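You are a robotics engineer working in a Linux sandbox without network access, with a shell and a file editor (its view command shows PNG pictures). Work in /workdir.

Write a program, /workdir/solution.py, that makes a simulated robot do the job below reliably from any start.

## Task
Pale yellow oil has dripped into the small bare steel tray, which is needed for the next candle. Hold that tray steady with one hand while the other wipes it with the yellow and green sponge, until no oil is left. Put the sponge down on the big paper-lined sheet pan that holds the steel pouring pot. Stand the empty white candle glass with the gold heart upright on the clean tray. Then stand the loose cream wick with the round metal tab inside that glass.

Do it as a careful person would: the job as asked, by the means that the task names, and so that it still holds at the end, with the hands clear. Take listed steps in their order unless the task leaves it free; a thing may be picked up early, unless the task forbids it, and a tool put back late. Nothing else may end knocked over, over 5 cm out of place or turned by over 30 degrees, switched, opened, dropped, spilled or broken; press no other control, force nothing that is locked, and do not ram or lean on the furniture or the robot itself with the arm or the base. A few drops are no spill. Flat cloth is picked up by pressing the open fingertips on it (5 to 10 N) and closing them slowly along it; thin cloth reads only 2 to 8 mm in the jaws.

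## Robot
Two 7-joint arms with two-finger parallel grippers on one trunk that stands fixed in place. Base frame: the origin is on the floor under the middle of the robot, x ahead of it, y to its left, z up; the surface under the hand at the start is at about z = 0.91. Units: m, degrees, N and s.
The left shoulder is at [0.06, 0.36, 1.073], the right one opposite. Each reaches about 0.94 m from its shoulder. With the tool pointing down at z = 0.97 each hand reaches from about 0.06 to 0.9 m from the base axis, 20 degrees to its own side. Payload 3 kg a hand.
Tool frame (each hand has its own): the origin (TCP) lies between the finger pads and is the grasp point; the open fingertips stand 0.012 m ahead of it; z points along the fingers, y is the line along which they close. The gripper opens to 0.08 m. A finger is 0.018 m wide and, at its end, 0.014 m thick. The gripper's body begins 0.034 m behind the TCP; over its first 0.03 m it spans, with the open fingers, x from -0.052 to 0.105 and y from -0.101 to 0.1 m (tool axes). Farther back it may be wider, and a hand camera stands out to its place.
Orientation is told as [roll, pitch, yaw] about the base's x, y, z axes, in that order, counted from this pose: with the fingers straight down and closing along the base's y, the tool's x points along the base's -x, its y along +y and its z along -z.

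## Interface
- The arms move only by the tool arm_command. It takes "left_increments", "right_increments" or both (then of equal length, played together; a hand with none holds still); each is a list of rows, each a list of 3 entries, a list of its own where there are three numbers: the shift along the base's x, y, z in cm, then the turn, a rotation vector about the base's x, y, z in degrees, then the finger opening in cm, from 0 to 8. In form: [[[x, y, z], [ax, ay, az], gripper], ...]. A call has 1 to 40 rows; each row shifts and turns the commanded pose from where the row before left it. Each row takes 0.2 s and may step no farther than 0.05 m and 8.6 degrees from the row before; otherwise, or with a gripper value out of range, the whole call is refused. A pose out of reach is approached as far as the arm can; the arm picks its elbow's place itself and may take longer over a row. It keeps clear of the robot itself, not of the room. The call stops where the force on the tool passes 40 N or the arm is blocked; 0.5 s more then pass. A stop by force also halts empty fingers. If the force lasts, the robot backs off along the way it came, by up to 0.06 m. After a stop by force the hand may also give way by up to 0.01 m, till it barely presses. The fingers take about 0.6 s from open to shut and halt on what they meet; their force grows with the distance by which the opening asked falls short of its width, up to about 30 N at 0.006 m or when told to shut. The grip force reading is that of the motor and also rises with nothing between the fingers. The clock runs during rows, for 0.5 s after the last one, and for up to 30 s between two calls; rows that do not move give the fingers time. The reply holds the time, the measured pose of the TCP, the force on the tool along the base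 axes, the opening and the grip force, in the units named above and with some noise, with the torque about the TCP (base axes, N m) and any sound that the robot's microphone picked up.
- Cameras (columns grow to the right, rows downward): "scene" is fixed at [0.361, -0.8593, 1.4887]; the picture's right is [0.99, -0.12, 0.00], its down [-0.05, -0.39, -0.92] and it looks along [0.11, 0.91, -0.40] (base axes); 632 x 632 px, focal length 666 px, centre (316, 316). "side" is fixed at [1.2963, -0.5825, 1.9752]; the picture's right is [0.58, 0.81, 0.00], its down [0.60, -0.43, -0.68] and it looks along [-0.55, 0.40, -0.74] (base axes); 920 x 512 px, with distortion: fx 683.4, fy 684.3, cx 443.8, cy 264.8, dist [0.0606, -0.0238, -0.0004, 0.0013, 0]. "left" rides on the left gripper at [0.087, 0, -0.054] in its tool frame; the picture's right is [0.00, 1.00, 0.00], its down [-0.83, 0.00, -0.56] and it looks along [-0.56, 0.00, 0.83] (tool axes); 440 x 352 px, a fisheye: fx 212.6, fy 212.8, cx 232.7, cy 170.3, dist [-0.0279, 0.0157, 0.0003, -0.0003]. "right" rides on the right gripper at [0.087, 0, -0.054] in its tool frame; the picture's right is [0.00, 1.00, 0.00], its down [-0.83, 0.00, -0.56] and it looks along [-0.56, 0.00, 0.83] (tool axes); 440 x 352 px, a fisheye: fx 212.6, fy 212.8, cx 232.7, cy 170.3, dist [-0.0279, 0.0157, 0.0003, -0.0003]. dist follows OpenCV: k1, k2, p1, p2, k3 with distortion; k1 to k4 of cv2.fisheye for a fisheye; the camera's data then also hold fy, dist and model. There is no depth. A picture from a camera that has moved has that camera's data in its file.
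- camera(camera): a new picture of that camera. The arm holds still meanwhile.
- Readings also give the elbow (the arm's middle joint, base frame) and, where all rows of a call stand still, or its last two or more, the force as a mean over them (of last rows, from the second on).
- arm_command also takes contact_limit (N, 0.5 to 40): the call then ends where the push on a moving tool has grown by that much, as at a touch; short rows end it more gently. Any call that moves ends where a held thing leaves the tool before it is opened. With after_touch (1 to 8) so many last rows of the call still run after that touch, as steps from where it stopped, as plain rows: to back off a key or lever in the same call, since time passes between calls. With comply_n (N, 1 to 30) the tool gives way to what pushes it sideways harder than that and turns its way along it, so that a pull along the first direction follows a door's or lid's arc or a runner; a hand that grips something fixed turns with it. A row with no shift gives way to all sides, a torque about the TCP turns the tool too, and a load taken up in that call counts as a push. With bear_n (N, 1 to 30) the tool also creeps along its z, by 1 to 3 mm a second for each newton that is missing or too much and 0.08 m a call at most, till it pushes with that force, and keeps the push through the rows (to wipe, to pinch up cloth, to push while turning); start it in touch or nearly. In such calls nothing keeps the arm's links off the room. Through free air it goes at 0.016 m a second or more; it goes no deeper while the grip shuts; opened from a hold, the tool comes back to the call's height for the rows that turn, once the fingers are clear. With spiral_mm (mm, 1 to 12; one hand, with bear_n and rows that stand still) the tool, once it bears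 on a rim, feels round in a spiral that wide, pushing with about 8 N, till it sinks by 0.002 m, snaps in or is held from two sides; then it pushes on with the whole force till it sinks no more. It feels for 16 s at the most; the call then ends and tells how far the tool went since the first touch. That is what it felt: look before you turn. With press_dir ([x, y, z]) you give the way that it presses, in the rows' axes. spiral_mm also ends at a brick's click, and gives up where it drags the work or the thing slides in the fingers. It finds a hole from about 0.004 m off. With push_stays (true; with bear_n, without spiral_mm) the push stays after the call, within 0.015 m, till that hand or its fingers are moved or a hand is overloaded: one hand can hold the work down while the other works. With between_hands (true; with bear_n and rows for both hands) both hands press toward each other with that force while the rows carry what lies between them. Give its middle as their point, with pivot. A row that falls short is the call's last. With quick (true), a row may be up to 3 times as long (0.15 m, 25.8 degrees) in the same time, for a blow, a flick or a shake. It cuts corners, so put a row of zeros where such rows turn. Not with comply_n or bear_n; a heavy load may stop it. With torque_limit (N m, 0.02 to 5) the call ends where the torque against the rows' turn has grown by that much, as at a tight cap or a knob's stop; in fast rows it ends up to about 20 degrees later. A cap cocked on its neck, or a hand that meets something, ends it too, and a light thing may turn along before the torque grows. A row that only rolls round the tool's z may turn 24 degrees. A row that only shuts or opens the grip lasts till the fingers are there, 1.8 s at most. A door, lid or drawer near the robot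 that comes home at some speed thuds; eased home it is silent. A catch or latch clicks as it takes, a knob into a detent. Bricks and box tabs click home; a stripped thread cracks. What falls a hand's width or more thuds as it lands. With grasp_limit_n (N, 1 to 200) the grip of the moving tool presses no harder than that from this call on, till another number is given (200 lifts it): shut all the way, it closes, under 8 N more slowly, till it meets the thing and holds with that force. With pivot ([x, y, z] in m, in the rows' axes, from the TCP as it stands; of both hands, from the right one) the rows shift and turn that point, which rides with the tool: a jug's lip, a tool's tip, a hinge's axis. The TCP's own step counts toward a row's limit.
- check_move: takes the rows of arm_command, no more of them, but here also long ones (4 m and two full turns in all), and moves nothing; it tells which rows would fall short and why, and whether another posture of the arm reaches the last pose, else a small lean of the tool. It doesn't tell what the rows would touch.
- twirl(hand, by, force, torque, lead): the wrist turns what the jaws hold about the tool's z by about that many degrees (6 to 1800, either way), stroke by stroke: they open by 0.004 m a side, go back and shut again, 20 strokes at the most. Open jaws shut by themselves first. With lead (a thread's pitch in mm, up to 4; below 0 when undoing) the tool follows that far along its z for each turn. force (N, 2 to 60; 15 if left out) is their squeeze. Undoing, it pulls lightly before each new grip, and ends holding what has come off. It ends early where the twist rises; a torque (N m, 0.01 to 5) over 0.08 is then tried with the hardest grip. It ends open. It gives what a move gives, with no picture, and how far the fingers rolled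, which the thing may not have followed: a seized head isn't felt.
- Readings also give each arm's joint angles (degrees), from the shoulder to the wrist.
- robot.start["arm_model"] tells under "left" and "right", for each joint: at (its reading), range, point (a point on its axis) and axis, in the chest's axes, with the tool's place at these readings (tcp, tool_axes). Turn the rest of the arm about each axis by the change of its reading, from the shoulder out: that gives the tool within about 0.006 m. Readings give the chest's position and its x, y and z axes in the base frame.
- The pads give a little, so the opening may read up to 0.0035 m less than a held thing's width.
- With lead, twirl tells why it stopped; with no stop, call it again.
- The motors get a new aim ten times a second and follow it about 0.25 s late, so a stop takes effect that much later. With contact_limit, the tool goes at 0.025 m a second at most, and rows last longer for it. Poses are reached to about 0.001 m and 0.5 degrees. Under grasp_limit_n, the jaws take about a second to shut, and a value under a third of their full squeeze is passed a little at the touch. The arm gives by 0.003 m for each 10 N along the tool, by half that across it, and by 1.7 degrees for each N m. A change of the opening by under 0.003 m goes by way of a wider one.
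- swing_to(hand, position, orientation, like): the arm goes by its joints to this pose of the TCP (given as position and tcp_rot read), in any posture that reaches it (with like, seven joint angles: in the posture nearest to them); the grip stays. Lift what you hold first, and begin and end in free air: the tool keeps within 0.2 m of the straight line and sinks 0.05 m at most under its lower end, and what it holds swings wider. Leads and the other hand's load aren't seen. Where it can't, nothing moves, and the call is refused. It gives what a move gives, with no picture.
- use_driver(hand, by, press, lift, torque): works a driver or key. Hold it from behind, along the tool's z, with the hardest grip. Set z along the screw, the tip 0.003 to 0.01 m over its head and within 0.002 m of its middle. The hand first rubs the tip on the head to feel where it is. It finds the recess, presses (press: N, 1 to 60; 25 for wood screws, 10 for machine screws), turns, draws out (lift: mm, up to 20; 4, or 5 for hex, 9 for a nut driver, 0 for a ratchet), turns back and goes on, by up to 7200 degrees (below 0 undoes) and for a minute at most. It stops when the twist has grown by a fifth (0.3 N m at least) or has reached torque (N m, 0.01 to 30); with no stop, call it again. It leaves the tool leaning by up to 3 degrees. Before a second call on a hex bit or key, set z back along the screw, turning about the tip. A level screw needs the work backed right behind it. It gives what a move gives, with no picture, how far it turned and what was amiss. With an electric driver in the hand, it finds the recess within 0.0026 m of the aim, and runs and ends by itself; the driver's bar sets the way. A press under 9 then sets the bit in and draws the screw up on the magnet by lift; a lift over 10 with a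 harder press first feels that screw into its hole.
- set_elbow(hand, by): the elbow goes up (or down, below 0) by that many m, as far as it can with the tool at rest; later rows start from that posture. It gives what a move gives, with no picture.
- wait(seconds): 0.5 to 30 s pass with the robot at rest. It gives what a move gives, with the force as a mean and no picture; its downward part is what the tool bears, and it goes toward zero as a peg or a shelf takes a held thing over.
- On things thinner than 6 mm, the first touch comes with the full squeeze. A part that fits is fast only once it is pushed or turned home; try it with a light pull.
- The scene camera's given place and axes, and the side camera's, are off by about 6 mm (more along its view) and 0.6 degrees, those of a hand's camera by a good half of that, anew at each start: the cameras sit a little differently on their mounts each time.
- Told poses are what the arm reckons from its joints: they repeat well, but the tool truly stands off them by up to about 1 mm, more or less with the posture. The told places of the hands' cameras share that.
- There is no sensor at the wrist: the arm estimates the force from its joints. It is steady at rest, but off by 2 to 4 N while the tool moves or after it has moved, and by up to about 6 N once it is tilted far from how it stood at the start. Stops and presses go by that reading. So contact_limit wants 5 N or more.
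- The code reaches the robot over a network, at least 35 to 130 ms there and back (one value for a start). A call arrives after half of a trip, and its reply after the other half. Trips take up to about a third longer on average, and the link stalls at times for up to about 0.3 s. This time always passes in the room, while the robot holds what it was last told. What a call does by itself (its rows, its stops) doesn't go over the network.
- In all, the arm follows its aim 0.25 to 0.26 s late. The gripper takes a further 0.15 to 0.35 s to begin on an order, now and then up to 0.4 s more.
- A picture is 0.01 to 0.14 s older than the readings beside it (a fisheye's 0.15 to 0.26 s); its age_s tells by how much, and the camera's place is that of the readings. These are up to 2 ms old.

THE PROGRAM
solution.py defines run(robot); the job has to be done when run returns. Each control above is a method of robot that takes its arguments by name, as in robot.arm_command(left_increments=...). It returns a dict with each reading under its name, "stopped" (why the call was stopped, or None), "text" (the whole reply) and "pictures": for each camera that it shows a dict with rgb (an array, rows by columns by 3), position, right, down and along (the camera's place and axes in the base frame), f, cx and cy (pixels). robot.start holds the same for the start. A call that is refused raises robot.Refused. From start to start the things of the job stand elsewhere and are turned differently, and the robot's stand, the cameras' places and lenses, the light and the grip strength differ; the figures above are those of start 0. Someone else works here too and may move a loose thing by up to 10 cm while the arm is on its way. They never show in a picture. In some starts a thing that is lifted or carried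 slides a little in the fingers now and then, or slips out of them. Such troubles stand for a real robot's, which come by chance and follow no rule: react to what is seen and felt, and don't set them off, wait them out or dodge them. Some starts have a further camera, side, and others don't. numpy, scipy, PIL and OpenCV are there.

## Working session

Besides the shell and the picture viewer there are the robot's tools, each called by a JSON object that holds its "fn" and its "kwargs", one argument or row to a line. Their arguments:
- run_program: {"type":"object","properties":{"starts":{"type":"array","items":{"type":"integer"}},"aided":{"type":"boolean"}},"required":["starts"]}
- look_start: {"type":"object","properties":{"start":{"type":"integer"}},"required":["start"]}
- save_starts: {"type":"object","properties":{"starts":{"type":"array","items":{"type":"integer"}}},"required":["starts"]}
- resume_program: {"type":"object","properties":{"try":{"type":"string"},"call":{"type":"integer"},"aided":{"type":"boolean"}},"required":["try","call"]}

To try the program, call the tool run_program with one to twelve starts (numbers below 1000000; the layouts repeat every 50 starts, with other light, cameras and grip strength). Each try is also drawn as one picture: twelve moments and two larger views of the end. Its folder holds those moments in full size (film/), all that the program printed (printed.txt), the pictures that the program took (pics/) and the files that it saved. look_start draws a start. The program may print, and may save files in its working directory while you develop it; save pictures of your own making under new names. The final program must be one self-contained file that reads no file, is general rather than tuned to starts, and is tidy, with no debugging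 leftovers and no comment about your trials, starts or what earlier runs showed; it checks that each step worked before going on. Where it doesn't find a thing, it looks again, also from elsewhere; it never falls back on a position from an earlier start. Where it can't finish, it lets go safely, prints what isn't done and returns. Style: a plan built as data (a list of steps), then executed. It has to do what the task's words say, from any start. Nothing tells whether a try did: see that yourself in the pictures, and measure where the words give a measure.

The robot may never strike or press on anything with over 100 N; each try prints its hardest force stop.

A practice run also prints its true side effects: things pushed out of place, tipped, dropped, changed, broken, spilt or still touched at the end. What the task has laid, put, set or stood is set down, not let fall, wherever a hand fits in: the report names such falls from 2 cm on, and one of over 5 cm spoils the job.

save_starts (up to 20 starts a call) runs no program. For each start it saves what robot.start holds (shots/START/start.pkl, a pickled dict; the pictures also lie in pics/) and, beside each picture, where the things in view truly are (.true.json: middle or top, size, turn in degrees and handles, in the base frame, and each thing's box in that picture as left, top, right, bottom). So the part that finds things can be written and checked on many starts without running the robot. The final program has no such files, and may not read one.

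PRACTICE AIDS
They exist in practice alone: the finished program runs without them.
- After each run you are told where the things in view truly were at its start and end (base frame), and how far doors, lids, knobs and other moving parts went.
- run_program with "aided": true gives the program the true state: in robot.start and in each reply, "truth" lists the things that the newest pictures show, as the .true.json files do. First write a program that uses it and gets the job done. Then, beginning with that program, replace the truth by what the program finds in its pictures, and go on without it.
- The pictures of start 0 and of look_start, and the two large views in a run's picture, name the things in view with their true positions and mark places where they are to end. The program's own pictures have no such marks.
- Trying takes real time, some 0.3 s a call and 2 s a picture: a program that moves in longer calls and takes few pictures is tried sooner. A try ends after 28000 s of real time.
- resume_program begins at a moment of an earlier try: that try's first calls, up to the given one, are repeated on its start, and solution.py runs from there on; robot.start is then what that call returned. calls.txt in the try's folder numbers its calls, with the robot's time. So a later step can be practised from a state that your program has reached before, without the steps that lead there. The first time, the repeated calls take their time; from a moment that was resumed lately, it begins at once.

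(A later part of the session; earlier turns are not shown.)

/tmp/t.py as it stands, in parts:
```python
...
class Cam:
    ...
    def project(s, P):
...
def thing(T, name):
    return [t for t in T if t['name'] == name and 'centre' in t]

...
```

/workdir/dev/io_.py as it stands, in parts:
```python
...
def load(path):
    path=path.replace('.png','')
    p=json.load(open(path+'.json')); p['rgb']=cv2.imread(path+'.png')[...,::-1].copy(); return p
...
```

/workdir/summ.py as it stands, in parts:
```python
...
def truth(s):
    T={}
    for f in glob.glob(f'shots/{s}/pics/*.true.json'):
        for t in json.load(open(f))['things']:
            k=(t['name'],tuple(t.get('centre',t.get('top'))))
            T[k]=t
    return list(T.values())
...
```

```bash
cd /workdir; cat dev/e2.py; cat dev/e3.py; cat dev/e4.py; cat dev/io_.py; cat dev/mont.py; cat summ.py; cat dev/kin.py
```

```text
def run(robot):
    b = Bot2(robot); T = robot.start['truth']
    w = np.array(thing(T, 'tabbed wick')[0]['centre'])
    tr = np.array(thing(T, 'drip tray')[0]['centre'])
    g = np.array(min(thing(T, 'candle glass'), key=lambda t: t['centre'][1])['centre'])
    b.mv('left', ([0.40, 0.45, 1.25], (0, 0)))
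    yaw, tilt = 28, -22
    p = g + 0.038*unit(yaw-90); p[2] = 0.985
    b.mv('right', (p+0.10*UP-0.03*unit(yaw), (yaw, tilt)), grip=0.03); b.pic('right')
    b.mv('right', (p+0.035*UP, None)); b.pic('right')
    b.mv('right', (p, None), contact_limit=6)
    b.mv('right', grip=0, still=5); b.pic('right')
    b.mv('right', (p+0.05*UP, None), v=0.015, still=3); b.pic('right'); b.pic('scene'); print(b.tr('candle glass', g))
    q = p + tr - g; q[2] = p[2]
    b.mv('right', (q+0.05*UP, None), v=0.02); b.pic('scene'); print(b.tr('candle glass', tr))
    b.mv('right', (q+0.008*UP, None), v=0.015)
    b.mv('right', (q-0.01*UP, None), v=0.002, contact_limit=6); print(b.tr('candle glass', tr))
    b.mv('right', grip=0.03, still=4)
    b.mv('right', (q+0.1*UP, None), v=0.02); b.pic('right'); print(b.tr('candle glass', tr))
    # wick
    tab = w + [-0.075, 0.0035, 0]
    p = tab + [0.042, -0.0105, 0]; p[2] = 0.927
    yaw, tilt = -15, -12
    b.mv('right', (p+0.13*UP-0.03*unit(0), (yaw, tilt)), grip=0.024); b.pic('right')
    b.mv('right', (p+0.02*UP, None)); b.pic('right')
    b.mv('right', (p-0.01*UP, None), v=0.002, contact_limit=5)
    p = b.pos('right')
    b.mv('right', (p+0.0015*UP, None)); b.pic('right')
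    b.mv('right', grip=0, still=5); b.pic('right'); print(b.tr('tabbed wick'))
    b.mv('right', (p+0.06*UP, None), v=0.015); b.pic('right'); print(b.tr('tabbed wick'))
    b.mv('right', ([0.5, -0.2, 1.02], (0, -12)), v=0.03)
    b.mv('right', ([0.5, -0.15, 1.06], (90, -45)), v=0.03); b.pic('right'); print(b.tr('tabbed wick'))
    b.mv('left', ([0.5, 0.05, 1.18], (-90, -30))); b.pic('left'); b.pic('scene'); print(b.tr('tabbed wick'))
def ypr(R, near=0):
    r, p, y = Rot.from_matrix(R @ DOWN.T).as_euler('xyz', degrees=True)
    return (near + (y-near+180) % 360 - 180, p, r)
def run(robot):
    b = Bot2(robot); b.grip['right'] = 0
    Rg, pg = tool(-14.7, -12.2, -0.2), np.array([0.8154, -0.034, 0.9284])
    W = rot([0,0,1], -1) @ rot([0,1,0], 3) @ np.array([[0,-1,0],[0,0,-1],[1,0,0]], float).T
    o = np.array([0.774, -0.0255, 0.9225])
    Wt, ot = Rg.T @ W, Rg.T @ (o-pg)
    b.mv('left', ([0.5, 0.2, 1.25], (0, 0)))
    b.mv('right', ([0.48, -0.17, 1.04], (62, -45)))
    W = b.R('right') @ Wt; o = b.pos('right') + b.R('right') @ ot
    print('pred centre', o + W @ [0.004, 0, 0.0755], b.tr('tabbed wick'))
    G = np.array([0.0085, 0, 0.135]); tg = np.array([-math.sin(math.radians(14.5)), 0, math.cos(math.radians(14.5))])
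    z = -W @ tg; x = W[:, 1]*(1 if W[2, 1] < 0 else -1); R = np.array([x, np.cross(z, x), z]).T
    p = o + W @ G; a = ypr(R, -90); print(p, a)
    b.mv('left', (p - 0.09*z + 0.08*UP, a), grip=0.04); b.pic('left')
    b.mv('left', (p - 0.05*z, a)); b.pic('left')
    b.mv('left', (p, a), v=0.01); b.pic('left'); b.pic('scene')
    b.mv('left', grip=0, still=5); b.pic('left'); print(b.tr('tabbed wick'))
    Wt, ot = b.R('left').T @ W, b.R('left').T @ (o - b.pos('left'))
    b.mv('right', grip=0.03, still=4); print(b.tr('tabbed wick'))
    b.mv('right', (b.pos('right') - 0.05*b.R('right')[:, 2], None), v=0.015); b.pic('left'); b.pic('right'); print(b.tr('tabbed wick'))
    b.mv('right', ([0.48, -0.25, 1.15], (62, -45)))
    W = rot([0,0,1], 180)
    for yw in range(0, 360, 5):
        R = rot([0,0,1], yw) @ Wt.T
        if abs(ypr(R)[0] + 30) <= 2.5: break
    a = ypr(R); print(a)
    g = np.array([0.521, 0.18, 0.93])
    p = g - R @ ot
    b.mv('left', ([p[0], 0.0, p[2]+0.09], a), v=0.02); b.pic('left'); b.pic('right'); print(b.tr('tabbed wick'))
    b.mv('left', (p+0.09*UP, a), v=0.02); b.pic('left'); print(b.tr('tabbed wick'))
    b.mv('right', ([0.48, 0.0, 1.12], (80, -40))); b.pic('right')
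    b.mv('left', (p+0.01*UP, a), v=0.015); b.pic('left'); print(b.tr('tabbed wick'))
    for i in range(7):
        b.mv('left', (b.pos('left')-0.002*UP, None), still=3); print(b.tr('tabbed wick'))
    b.pic('left')
    for gr in (0.005, 0.009, 0.014, 0.03, 0.06):
        b.mv('left', grip=gr, still=5); print(b.tr('tabbed wick'))
    b.pic('left')
    b.mv('left', (b.pos('left')-0.08*b.R('left')[:, 2], None), v=0.015); b.pic('left'); b.pic('right'); print(b.tr('tabbed wick'))
def run(robot):
    b = Bot2(robot); T = robot.start['truth']
    t = thing(T, 'drip tray')[0]; c = np.array([*t['centre'][:2], 0.912]); TR = rot([0,0,1], t['yaw'])
    sp = thing(T, 'sponge')[0]; k = np.array(sp['corners']); e = max([k[1]-k[0], k[2]-k[1]], key=lambda v: np.linalg.norm(v[:2]))
    sy = math.degrees(math.atan2(e[1], e[0])); s = np.array([*sp['centre'][:2], 0.937])
    g, h, wy, lo, hi, hy, q, d = plan_wipe(c, t['yaw'], np.array([0.03, 0.01])); o = OTHER[h]
    print(g, h, wy, lo, hi, hy, q)
    sy = min([y for y in (fit_yaw(h, s, sy), fit_yaw(h, s, sy+180)) if y is not None], key=lambda y: abs(y+45*SIDE[h]))
    b.mv(o, ([0.42, 0.45*SIDE[o], 1.25], (0, 0)))
    b.mv(h, ([*c[:2], 1.12], (0, 0))); b.pic(h)
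    b.mv(h, (s+0.10*UP, (sy, -18)), grip=0.08); b.pic(h)
    b.mv(h, (s, None), contact_limit=6); b.pic(h)
    b.mv(h, grip=0.04, still=5); b.pic(h)
    b.mv(h, (s+0.08*UP, None), v=0.02); b.pic(h); print(b.tr('sponge'))
    mid = c + TR @ [*(lo+hi)/2, 0]
    b.mv(h, (mid+0.10*UP-0.10*unit(wy), (wy, -18)), v=0.03); b.pic(h)
    hp = c + TR @ [*q, 0.014]
    b.mv(o, (hp+0.12*UP, (hy, -18)), grip=0.04); b.pic(o)
    b.mv(o, (hp+0.012*UP, None))
    b.mv(o, (hp-0.01*UP, None), v=0.003, contact_limit=5)
    b.mv(o, still=8, bear_n=12, push_stays=True, press_dir=[0, 0, -1])
    b.mv(h, (mid+0.06*UP, None), v=0.02); b.pic(h); b.pic('side')
    b.mv(h, (mid+0.035*UP, None), v=0.02)
    b.mv(h, (mid+0.012*UP, None), v=0.003, contact_limit=5); print(b.tr('sponge'))
    z = b.pos(h)[2]
    for i in range(3):
        P = lambda u, v: (np.r_[(c + TR @ [u, v, 0])[:2], z], None)
        b.mv(h, P(lo[0], lo[1]), P(hi[0], lo[1]), P(hi[0], hi[1]), P(lo[0], hi[1]), P(*(lo+hi)/2), v=0.01, bear_n=6, press_dir=[0, 0, -1]); b.say(o)
        print(b.last['text'].split('\n')[0:1], b.tr('sponge'), b.tr('drip tray')); b.pic(h); b.pic(o)
        z = b.pos(h)[2]
        b.mv(h, (mid+0.07*UP, None), (mid+0.10*UP-0.1*unit(wy), None), v=0.03); b.pic('side'); b.pic(o)
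        if i < 2:
            b.mv(h, (mid+0.07*UP, None), (np.r_[mid[:2], z+0.003], None), v=0.02)
    b.mv(o, (hp+0.06*UP, None), ([*c[:2], 1.12], None)); b.pic(o)
import json,cv2,numpy as np,sys
sys.path.insert(0,'/workdir/dev')
from mont import mont
def load(path):
    path=path.replace('.png','')
    p=json.load(open(path+'.json')); p['rgb']=cv2.imread(path+'.png')[...,::-1].copy(); return p
def trayview(f,c,yaw,res=0.0004,gain=2,z=0.913):
    from base import Cam,rot
    cam=Cam(load(f))
    U,V=np.meshgrid(np.arange(-0.11,0.11,res),np.arange(0.08,-0.08,-res))
    P=np.stack([U,V,0*U],-1)@rot([0,0,1],yaw).T+[c[0],c[1],z]
    uv=cam.project(P).astype(np.float32)
    a=cv2.remap(cam.rgb,uv[...,0],uv[...,1],cv2.INTER_CUBIC)[...,::-1].copy()
    lab=cv2.cvtColor(a,cv2.COLOR_BGR2LAB).astype(float); h,w=a.shape[:2]; m=np.median(lab[h//4:-h//4,w//4:-w//4].reshape(-1,3),0)
    lab[...,1:]=128+(lab[...,1:]-m[1:])*gain
    a=cv2.cvtColor(np.clip(lab,0,255).astype(np.uint8),cv2.COLOR_LAB2BGR)
    cv2.putText(a,f.split('/')[-1][:-4],(2,14),0,0.5,(255,0,0),2); return a
import sys,cv2,numpy as np
def mont(ims,cols,out='/tmp/m.png',scale=1.0):
    ims=[cv2.imread(i) if isinstance(i,str) else i for i in ims]
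    ims=[cv2.resize(i,None,fx=scale,fy=scale,interpolation=cv2.INTER_CUBIC if scale>1 else cv2.INTER_AREA) if scale!=1 else i for i in ims]
    H=max(i.shape[0] for i in ims);W=max(i.shape[1] for i in ims)
    rows=(len(ims)+cols-1)//cols
    M=np.zeros((rows*H,cols*W,3),np.uint8)
    for k,i in enumerate(ims):
        if i.ndim==2:i=np.dstack([i]*3)
        M[k//cols*H:k//cols*H+i.shape[0],k%cols*W:k%cols*W+i.shape[1]]=i
    cv2.imwrite(out,M)
if __name__=='__main__':
    mont(sys.argv[3:],int(sys.argv[1]),scale=float(sys.argv[2]))
import json,pickle,glob,os,sys
import numpy as np
def truth(s):
    T={}
    for f in glob.glob(f'shots/{s}/pics/*.true.json'):
        for t in json.load(open(f))['things']:
            k=(t['name'],tuple(t.get('centre',t.get('top'))))
            T[k]=t
    return list(T.values())
if __name__=='__main__':
  names=set()
  for s in sorted(int(os.path.basename(d)) for d in glob.glob('shots/*')):
    st=pickle.load(open(f'shots/{s}/start.pkl','rb'))
    T=truth(s)
    g=lambda n:[t for t in T if t['name']==n and 'centre' in t]
    names|={t['name'] for t in T}
    sp=g('sponge')[0]; c=np.array(sp['corners']); e=[c[1]-c[0],c[2]-c[1]]; e=max(e,key=lambda v:np.linalg.norm(v[:2]))
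    print(s,'side' in st['pictures'],'tray',g('drip tray')[0]['centre'][:2],g('drip tray')[0]['yaw'],'sp',sp['centre'][:2],round(np.degrees(np.arctan2(e[1],e[0]))%180),'gl',[t['centre'][:2] for t in g('candle glass')][:2],'wick',[(t['centre'][:2],t['yaw']) for t in g('tabbed wick')])
  print(names)
import pickle,numpy as np,sys
sys.path.insert(0,'/workdir/dev')
from base import *
from scipy.optimize import least_squares
S=pickle.load(open('/workdir/shots/0/start.pkl','rb'))
M=S['arm_model'];CH=np.array(S['chest position'])
def fk(h,q):
    m=M[h];R=np.eye(3);t=np.zeros(3);pts=[]
    for a,p,d in zip(m['axis'],m['point'],np.array(q)-m['at']):
        p=np.array(p);pts.append(R@p+t+CH)
        r=rot(a,d);t=R@(p-r@p)+t;R=R@r
    return R@np.array(m['tcp'])+t+CH,R@np.array(m['tool_axes']).T,pts
def ik(h,p,R,q0=None):
    m=M[h];q0=np.array(m['at'] if q0 is None else q0,float);lo,hi=np.array(m['range']).T
    lo=lo.copy();lo[3]=32
    def f(q):
        a,b,_=fk(h,q)
        return np.r_[(a-p)*1000,np.degrees(Rot.from_matrix(b@R.T).as_rotvec())*3,0.003*(q-q0),0.005*q[2]]
    s=least_squares(f,np.clip(q0,lo+1,hi-1),bounds=(lo,hi))
    return s.x,np.linalg.norm(s.fun[:6])
if __name__=='__main__':
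    print(M['right']['range'])
    for p,y in [((0.82,-0.03,0.925),-14),((0.835,0.007,0.985),28),((0.80,0.0,1.12),0),((0.80,-0.05,1.12),0)]:
        for pit in (0,-10,-20,-25,-30):
            q,e=ik('right',p,tool(y,pit));print(p,pit,q.round(),round(e,1))
    for x in (0.45,0.55):
      for z in (1.02,1.08):
        for a in (0,20,35):
            q,e=ik('right',(x,-0.10,z),tool(90,-20-a));print('R',x,z,a,q.round(),round(e,1),fk('right',q)[2][3].round(2))
            q,e=ik('left',(x,-0.02,z+0.09*np.sin(np.radians(a))),tool(-90,-90+a));print('L',x,z,a,q.round(),round(e,1),fk('left',q)[2][3].round(2))
```

```bash
cd /workdir; python summ.py; ls runs; python dev/mont.py 4 1 $(for s in 0 1 2 3 4 5; do echo shots/$s/pics/000_left.png shots/$s/pics/000_right.png; done)
```

```text
0 True tray [0.406, 0.135] 9.0 sp [0.394, -0.073] 141 gl [[0.716, -0.009], [0.718, 0.093]] wick [([0.749, -0.077], -91.0)]
1 True tray [0.52, 0.13] -90.0 sp [0.569, -0.128] 176 gl [[0.816, -0.009], [0.818, 0.093]] wick [([0.849, -0.077], -91.0)]
2 True tray [0.42, 0.08] -90.0 sp [0.364, -0.146] 125 gl [[0.716, -0.059]] wick [([0.749, -0.127], -91.0)]
3 True tray [0.452, 0.125] 179.0 sp [0.511, -0.031] 1 gl [[0.766, -0.009], [0.768, 0.093]] wick [([0.799, -0.077], -91.0)]
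4 True tray [0.415, 0.118] -122.0 sp [0.465, -0.134] 49 gl [[0.716, -0.009], [0.718, 0.093]] wick [([0.749, -0.077], -91.0)]
5 True tray [0.47, 0.13] -90.0 sp [0.402, -0.112] 45 gl [[0.766, -0.009], [0.768, 0.093]] wick [([0.799, -0.077], -91.0)]
6 True tray [0.423, 0.095] 157.0 sp [0.403, -0.249] 100 gl [[0.716, -0.059], [0.718, 0.043]] wick [([0.749, -0.127], -91.0)]
7 True tray [0.472, 0.196] -173.0 sp [0.41, -0.086] 160 gl [[0.766, 0.041]] wick [([0.799, -0.027], -91.0)]
8 True tray [0.462, 0.078] -108.0 sp [0.538, -0.232] 122 gl [[0.766, -0.059], [0.768, 0.043]] wick [([0.799, -0.127], -91.0)]
9 True tray [0.538, 0.128] -5.0 sp [0.426, -0.095] 3 gl [[0.816, -0.009], [0.818, 0.093]] wick [([0.849, -0.077], -91.0)]
10 True tray [0.47, 0.13] -90.0 sp [0.481, -0.039] 142 gl [[0.766, -0.009], [0.768, 0.093]] wick [([0.799, -0.077], -91.0)]
11 True tray [0.52, 0.18] -90.0 sp [0.481, -0.128] 29 gl [[0.816, 0.041]] wick [([0.849, -0.027], -91.0)]
12 True tray [0.47, 0.18] -90.0 sp [0.438, -0.128] 87 gl [[0.766, 0.041], [0.768, 0.143]] wick [([0.799, -0.027], -91.0)]
13 True tray [0.52, 0.13] -90.0 sp [0.453, -0.045] 155 gl [[0.816, -0.009]] wick [([0.849, -0.077], -91.0)]
14 True tray [0.47, 0.08] -90.0 sp [0.434, -0.251] 76 gl [[0.766, -0.059], [0.768, 0.043]] wick [([0.799, -0.127], -91.0)]
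15 True tray [0.486, 0.172] 126.0 sp [0.452, -0.108] 129 gl [[0.766, 0.041], [0.768, 0.143]] wick [([0.799, -0.027], -91.0)]
16 True tray [0.429, 0.136] 62.0 sp [0.348, -0.085] 101 gl [[0.716, -0.009], [0.718, 0.093]] wick [([0.749, -0.077], -91.0)]
17 True tray [0.476, 0.137] -97.0 sp [0.466, -0.141] 124 gl [[0.766, -0.009], [0.768, 0.093]] wick [([0.799, -0.077], -91.0)]
18 True tray [0.42, 0.13] -90.0 sp [0.466, -0.197] 109 gl [[0.716, -0.009], [0.718, 0.093]] wick [([0.749, -0.077], -91.0)]
19 True tray [0.483, 0.122] 174.0 sp [0.437, -0.108] 69 gl [[0.766, -0.009], [0.768, 0.093]] wick [([0.799, -0.077], -91.0)]
20 True tray [0.412, 0.148] -31.0 sp [0.435, -0.075] 135 gl [[0.716, -0.009], [0.718, 0.093]] wick [([0.749, -0.077], -91.0)]
21 True tray [0.47, 0.18] -90.0 sp [0.469, 0.017] 158 gl [[0.766, 0.041], [0.768, 0.143]] wick [([0.799, -0.027], -91.0)]
22 True tray [0.42, 0.18] -90.0 sp [0.344, -0.037] 21 gl [[0.716, 0.041], [0.718, 0.143]] wick [([0.749, -0.027], -91.0)]
23 True tray [0.489, 0.079] -64.0 sp [0.536, -0.179] 109 gl [[0.766, -0.059], [0.768, 0.043]] wick [([0.799, -0.127], -91.0)]
24 True tray [0.517, 0.149] -173.0 sp [0.447, -0.192] 12 gl [[0.816, -0.009], [0.818, 0.093]] wick [([0.849, -0.077], -91.0)]
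25 True tray [0.47, 0.13] -90.0 sp [0.482, -0.15] 75 gl [[0.766, -0.009], [0.768, 0.093]] wick [([0.799, -0.077], -91.0)]
26 True tray [0.41, 0.095] 150.0 sp [0.352, -0.125] 14 gl [[0.716, -0.059], [0.718, 0.043]] wick [([0.749, -0.127], -91.0)]
27 True tray [0.433, 0.14] 14.0 sp [0.394, -0.207] 56 gl [[0.716, -0.009], [0.718, 0.093]] wick [([0.749, -0.077], -91.0)]
28 True tray [0.454, 0.12] 126.0 sp [0.467, -0.154] 83 gl [[0.766, -0.009], [0.768, 0.093]] wick [([0.799, -0.077], -91.0)]
29 True tray [0.42, 0.18] -90.0 sp [0.447, -0.005] 149 gl [[0.716, 0.041], [0.718, 0.143]] wick [([0.749, -0.027], -91.0)]
{'sponge', 'drip tray', 'label drawer', 'sheet pan', 'pouring pot', 'candle glass', 'tabbed wick', 'beaker', 'stirring stick', 'parchment liner', 'kitchen scale', 'kitchen scale tare button', 'fig candle', 'front sheet pan', 'curled label strip'}
003_start0
004_start11
005_start11
006_start16
007_start16
008_start16
009_start16
010_start16
011_start16
012_start16
```

View /tmp/m.png

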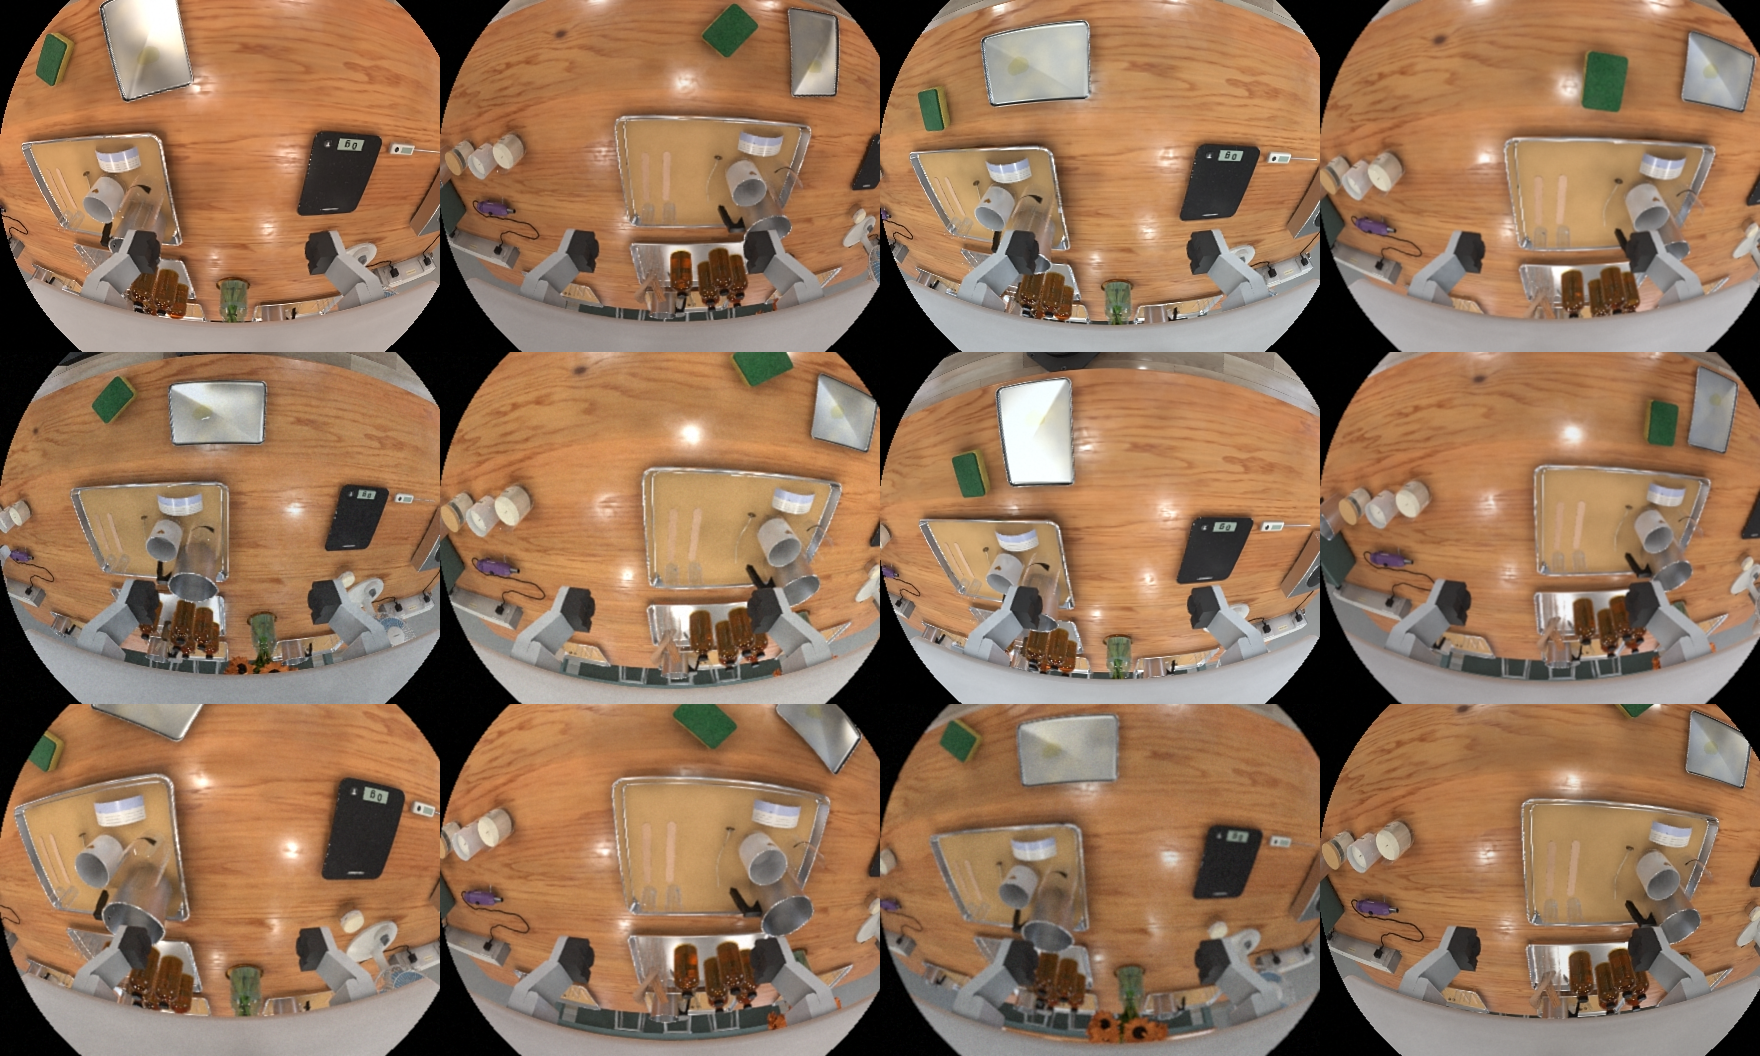

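```bash
cd /workdir; cat > dev/col.py <<'E'
import sys; sys.path[:0]=['/workdir','/workdir/dev']
from summ import truth; from base import *; from io_ import load
import json
T=truth(0)
for t in T:
    if t['name'] in('pouring pot','candle glass','tabbed wick','sponge','drip tray','sheet pan','front sheet pan','parchment liner','kitchen scale','beaker','curled label strip'): print({k:v for k,v in t.items() if k not in('box',)})
def at(cam,P):
    uv=cam.project(np.array(P,float)).astype(np.float32).reshape(-1,1,2)
    v=cv2.remap(cam.rgb,uv[...,0],uv[...,1],1).reshape(-1,3).astype(float); v=v[v.sum(1)>0]
    if len(v)==0: return '      -         '
    return fmt(np.median(v,0))
def fmt(v):
    l=np.log(v+4); return '%3d %5.2f %5.2f'%(v[1],l[0]-l[1],l[1]-l[2])
print('body | wood | paper | tray | green | glass')
for s in range(0,30,2):
    T=truth(s); g=min(thing(T,'candle glass'),key=lambda t:t['centre'][1])['centre']; o=np.array([g[0]-0.716,g[1]+0.009,0])
    tr=thing(T,'drip tray')[0]['centre']; sp=thing(T,'sponge')[0]['centre']
    J=np.random.RandomState(0).uniform(-1,1,(100,3))*[1,1,0]
    for c in('left','right'):
        cam=Cam(load(f'shots/{s}/pics/000_{c}'))
        print(s,c[0],fmt(np.median(cam.rgb[335:350,150:300].reshape(-1,3),0)),'|',at(cam,J*[.08,.08,0]+[0.55,0.35 if c=='left' else -.4,.91]),'|',at(cam,J*.03+o+[.65,-.14,.913]),'|',at(cam,J*.04+[*tr[:2],.913]),'|',at(cam,J*.02+[*sp[:2],.942]),'|',at(cam,J*.02+[*g[:2],1.0]))
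E
python dev/col.py
```

```text
{'name': 'sponge', 'centre': [0.394, -0.073, 0.926], 'corners': [[0.448, -0.078, 0.913], [0.378, -0.022, 0.913], [0.34, -0.068, 0.913], [0.41, -0.125, 0.927]], 'top_z': 0.942}
{'name': 'drip tray', 'centre': [0.406, 0.135, 0.915], 'size': [0.2, 0.14, 0.011], 'yaw': 9.0, 'tilt': 0, 'foot_top_z': [0.91, 0.921]}
{'name': 'front sheet pan', 'top': [0.735, -0.074, 0.912], 'size': [0.4, 0.28], 'yaw': -91.0}
{'name': 'candle glass', 'centre': [0.716, -0.009, 0.956], 'size': [0.081, 0.08, 0.087], 'yaw': -91.0, 'tilt': 0, 'foot_top_z': [0.913, 1.0]}
{'name': 'drip tray', 'top': [0.406, 0.138, 0.912], 'size': [0.18, 0.128], 'yaw': 9.0}
{'name': 'tabbed wick', 'centre': [0.749, -0.077, 0.918], 'size': [0.027, 0.019, 0.153], 'yaw': -91.0, 'tilt': 93, 'foot_top_z': [0.904, 0.932]}
{'name': 'candle glass', 'centre': [0.718, 0.093, 0.956], 'size': [0.081, 0.08, 0.087], 'yaw': -91.0, 'tilt': 0, 'foot_top_z': [0.913, 1.0]}
{'name': 'curled label strip', 'centre': [0.632, 0.031, 0.927], 'size': [0.115, 0.046, 0.029], 'yaw': -91.0, 'tilt': 0, 'foot_top_z': [0.913, 0.941]}
{'name': 'kitchen scale', 'centre': [0.68, 0.52, 0.919], 'size': [0.17, 0.22, 0.018], 'yaw': -90.0, 'tilt': 0, 'foot_top_z': [0.91, 0.928]}
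{'name': 'sheet pan', 'centre': [0.735, -0.074, 0.923], 'size': [0.455, 0.33, 0.027], 'yaw': -91.0, 'tilt': 0, 'foot_top_z': [0.91, 0.937]}
{'name': 'parchment liner', 'centre': [0.743, -0.074, 0.914], 'corners': [[0.889, -0.263, 0.932], [0.89, 0.115, 0.923], [0.59, 0.137, 0.913], [0.585, -0.281, 0.913]], 'top_z': 0.932, 'own_corners': [[0.59, 0.137, 0.913], [0.585, -0.281, 0.913], [0.889, -0.263, 0.932], [0.893, 0.111, 0.93]], 'lies_open': 1.0}
body | wood | paper | tray | green | glass
0 l 165  0.07  0.04 | 132  0.41  0.46 | 159  0.28  0.43 | 180  0.08  0.08 |  90 -0.40  0.40 | 128  0.06  0.05
0 r 146  0.06  0.03 | 121  0.40  0.47 | 146  0.26  0.41 | 118  0.08  0.10 |  75 -0.57  0.48 |  98  0.06  0.02
2 l 151 -0.02 -0.01 | 127  0.35  0.43 | 144  0.21  0.37 | 182  0.01  0.05 |  81 -0.62  0.44 |  95 -0.01 -0.01
2 r 178  0.04  0.03 | 139  0.35  0.46 | 160  0.23  0.40 | 184 -0.02  0.12 |  92 -0.59  0.47 | 111  0.02  0.04
4 l 160  0.04  0.02 | 126  0.41  0.45 | 164  0.25  0.41 | 164  0.05  0.10 |  99 -0.43  0.36 | 105  0.04  0.04
4 r 154  0.06  0.03 | 133  0.39  0.47 | 155  0.25  0.40 | 134  0.02  0.04 |  86 -0.61  0.47 | 104  0.03  0.02
6 l 187  0.00  0.00 | 148  0.36  0.45 | 169  0.23  0.39 | 254  0.00  0.00 |  95 -0.48  0.39 | 121  0.02  0.02
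6 r 221  0.01  0.00 | 162  0.34  0.43 | 186  0.23  0.37 | 156  0.04  0.05 |  94 -0.61  0.46 | 141  0.01  0.01
8 l 174  0.06  0.05 | 140  0.41  0.44 | 166  0.27  0.43 | 146  0.08  0.13 | 106 -0.41  0.38 | 122  0.05  0.04
8 r 170  0.03  0.01 | 142  0.36  0.44 | 152  0.25  0.40 | 141  0.03  0.05 |  92 -0.58  0.45 | 126  0.03  0.02
10 l 172  0.02  0.00 | 130  0.36  0.42 | 156  0.25  0.39 | 169  0.04  0.06 |  82 -0.54  0.41 | 102  0.03  0.00
10 r 177  0.04  0.00 | 147  0.38  0.43 | 163  0.25  0.38 | 172 -0.00  0.04 |  88 -0.55  0.43 | 113  0.05 -0.01
12 l 133  0.01  0.00 |  96  0.37  0.44 | 106  0.25  0.41 | 132  0.03  0.08 |  67 -0.48  0.37 |  89 -0.01  0.01
12 r 138  0.00  0.01 | 111  0.37  0.44 | 121  0.25  0.40 | 118  0.01  0.06 |  75 -0.63  0.48 | 134 -0.02 -0.01
14 l 191 -0.02 -0.03 | 154  0.32  0.39 | 188  0.21  0.34 | 194  0.02  0.07 | 116 -0.41  0.28 | 169 -0.04 -0.03
14 r 186  0.02 -0.01 | 150  0.34  0.42 | 175  0.23  0.37 | 155  0.02  0.06 |  94 -0.60  0.44 | 134  0.01  0.00
16 l 186  0.03  0.02 | 146  0.39  0.42 | 171  0.24  0.39 | 236  0.03  0.07 |   1  0.00  0.00 | 108  0.04  0.03
16 r 195 -0.08 -0.04 | 148  0.27  0.41 | 181  0.14  0.33 | 139 -0.05  0.05 |       -          | 115 -0.08 -0.03
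18 l 159  0.04  0.02 | 115  0.40  0.44 | 154  0.25  0.41 | 175  0.05  0.12 |  95 -0.38  0.33 |  95  0.04  0.04
18 r 162  0.05  0.00 | 125  0.38  0.42 | 162  0.23  0.38 | 169 -0.02  0.11 |  88 -0.61  0.44 | 104  0.03  0.00
20 l 165  0.07  0.04 | 121  0.45  0.48 | 153  0.29  0.43 | 180  0.09  0.12 |  83 -0.46  0.44 | 102  0.06  0.06
20 r 146  0.07  0.04 | 105  0.41  0.47 | 131  0.26  0.42 | 115  0.04  0.24 |  70 -0.54  0.45 |  87  0.06  0.04
22 l 166  0.00 -0.02 | 128  0.37  0.40 | 148  0.23  0.38 | 176  0.03  0.06 |  81 -0.47  0.35 | 125 -0.01 -0.01
22 r 137  0.02  0.01 | 104  0.39  0.45 | 122  0.23  0.39 | 129  0.00  0.03 |       -          |  76  0.01  0.01
24 l 180  0.05  0.02 | 132  0.39  0.44 | 168  0.26  0.40 | 254  0.00  0.00 | 108 -0.39  0.35 | 119  0.04  0.00
24 r 193  0.01 -0.02 | 149  0.35  0.42 | 171  0.24  0.37 | 141  0.05  0.09 | 102 -0.59  0.46 | 129  0.03 -0.00
26 l 174  0.00  0.00 | 128  0.36  0.44 | 146  0.23  0.39 | 219  0.00  0.06 |  87 -0.56  0.43 | 107  0.00  0.00
26 r 182  0.01  0.03 | 147  0.35  0.43 | 161  0.24  0.41 | 130  0.03  0.09 |  94 -0.63  0.51 | 127  0.02  0.04
28 l 110  0.03  0.02 |  81  0.39  0.47 |  93  0.26  0.42 | 136  0.04  0.15 |  52 -0.53  0.46 |  62  0.03  0.03
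28 r 161  0.04  0.03 | 122  0.35  0.47 | 140  0.25  0.42 | 141  0.02  0.06 |  77 -0.59  0.48 | 106  0.04  0.04
```

```bash
cd /workdir; ls runs/003_start0/pics/*.png runs/004_start11/pics/*.png runs/005_start11/pics/*.png | tr '\n' ' '; python dev/mont.py 4 1 $(ls runs/004_start11/pics/*.png | grep -E 'left|right' | tail -n +3 | head -12)
```

```text
runs/003_start0/pics/000_left.png runs/003_start0/pics/000_right.png runs/003_start0/pics/000_scene.png runs/003_start0/pics/000_side.png runs/003_start0/pics/003_right.png runs/003_start0/pics/006_right.png runs/003_start0/pics/008_right.png runs/003_start0/pics/012_right.png runs/003_start0/pics/014_right.png runs/003_start0/pics/018_right.png runs/003_start0/pics/020_scene.png runs/003_start0/pics/021_side.png runs/003_start0/pics/023_left.png runs/003_start0/pics/026_left.png runs/003_start0/pics/028_left.png runs/004_start11/pics/000_left.png runs/004_start11/pics/000_right.png runs/004_start11/pics/000_scene.png runs/004_start11/pics/000_side.png runs/004_start11/pics/003_right.png runs/004_start11/pics/006_right.png runs/004_start11/pics/009_right.png runs/004_start11/pics/012_right.png runs/004_start11/pics/013_scene.png runs/004_start11/pics/015_scene.png runs/004_start11/pics/021_right.png runs/004_start11/pics/023_right.png runs/004_start11/pics/026_right.png runs/004_start11/pics/029_right.png runs/004_start11/pics/032_right.png runs/004_start11/pics/034_right.png runs/004_start11/pics/038_right.png runs/004_start11/pics/040_left.png runs/004_start11/pics/041_scene.png runs/005_start11/pics/042_left.png runs/005_start11/pics/045_left.png runs/005_start11/pics/047_left.png runs/005_start11/pics/048_scene.png runs/005_start11/pics/050_left.png runs/005_start11/pics/054_left.png runs/005_start11/pics/055_right.png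 runs/005_start11/pics/059_left.png runs/005_start11/pics/060_right.png runs/005_start11/pics/062_left.png runs/005_start11/pics/065_right.png runs/005_start11/pics/067_left.png runs/005_start11/pics/077_left.png runs/005_start11/pics/084_left.png runs/005_start11/pics/087_left.png runs/005_start11/pics/088_right.png 
```

View /tmp/m.png

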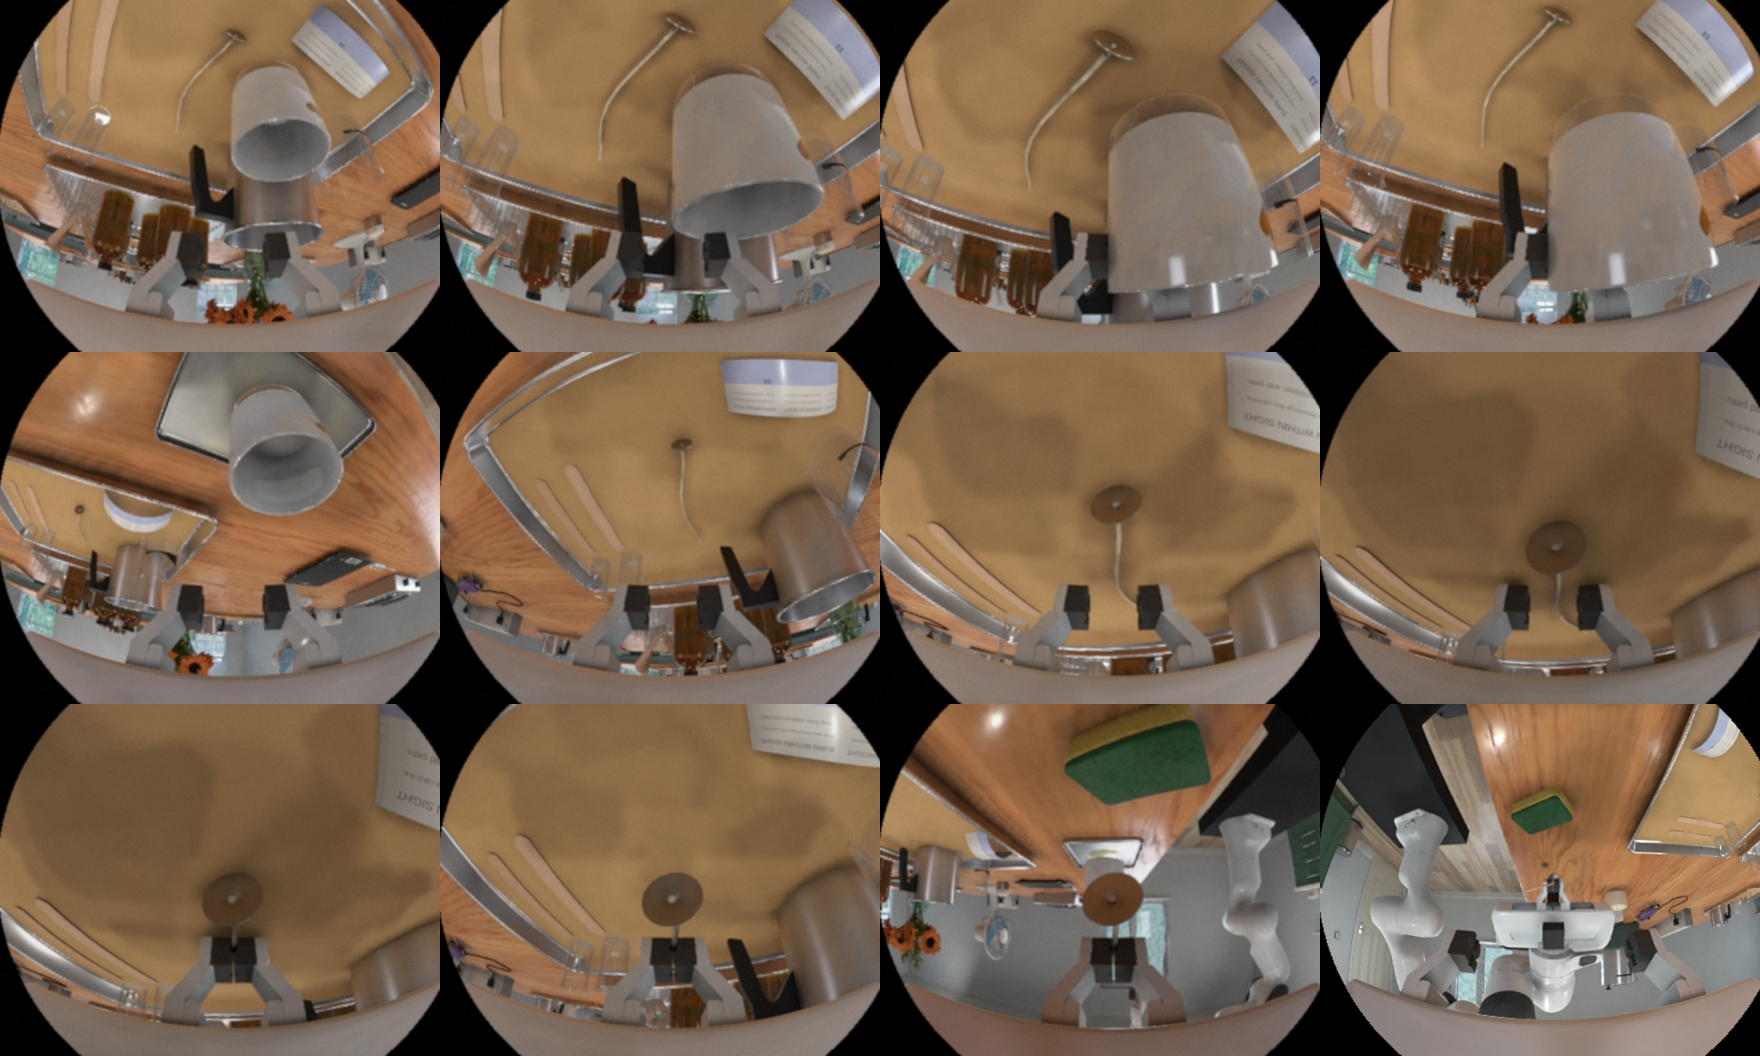

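```bash
cd /workdir; python dev/mont.py 4 1 $(ls runs/005_start11/pics/*.png | grep -E 'left|right' | head -16)
```

```text
(no output)
```

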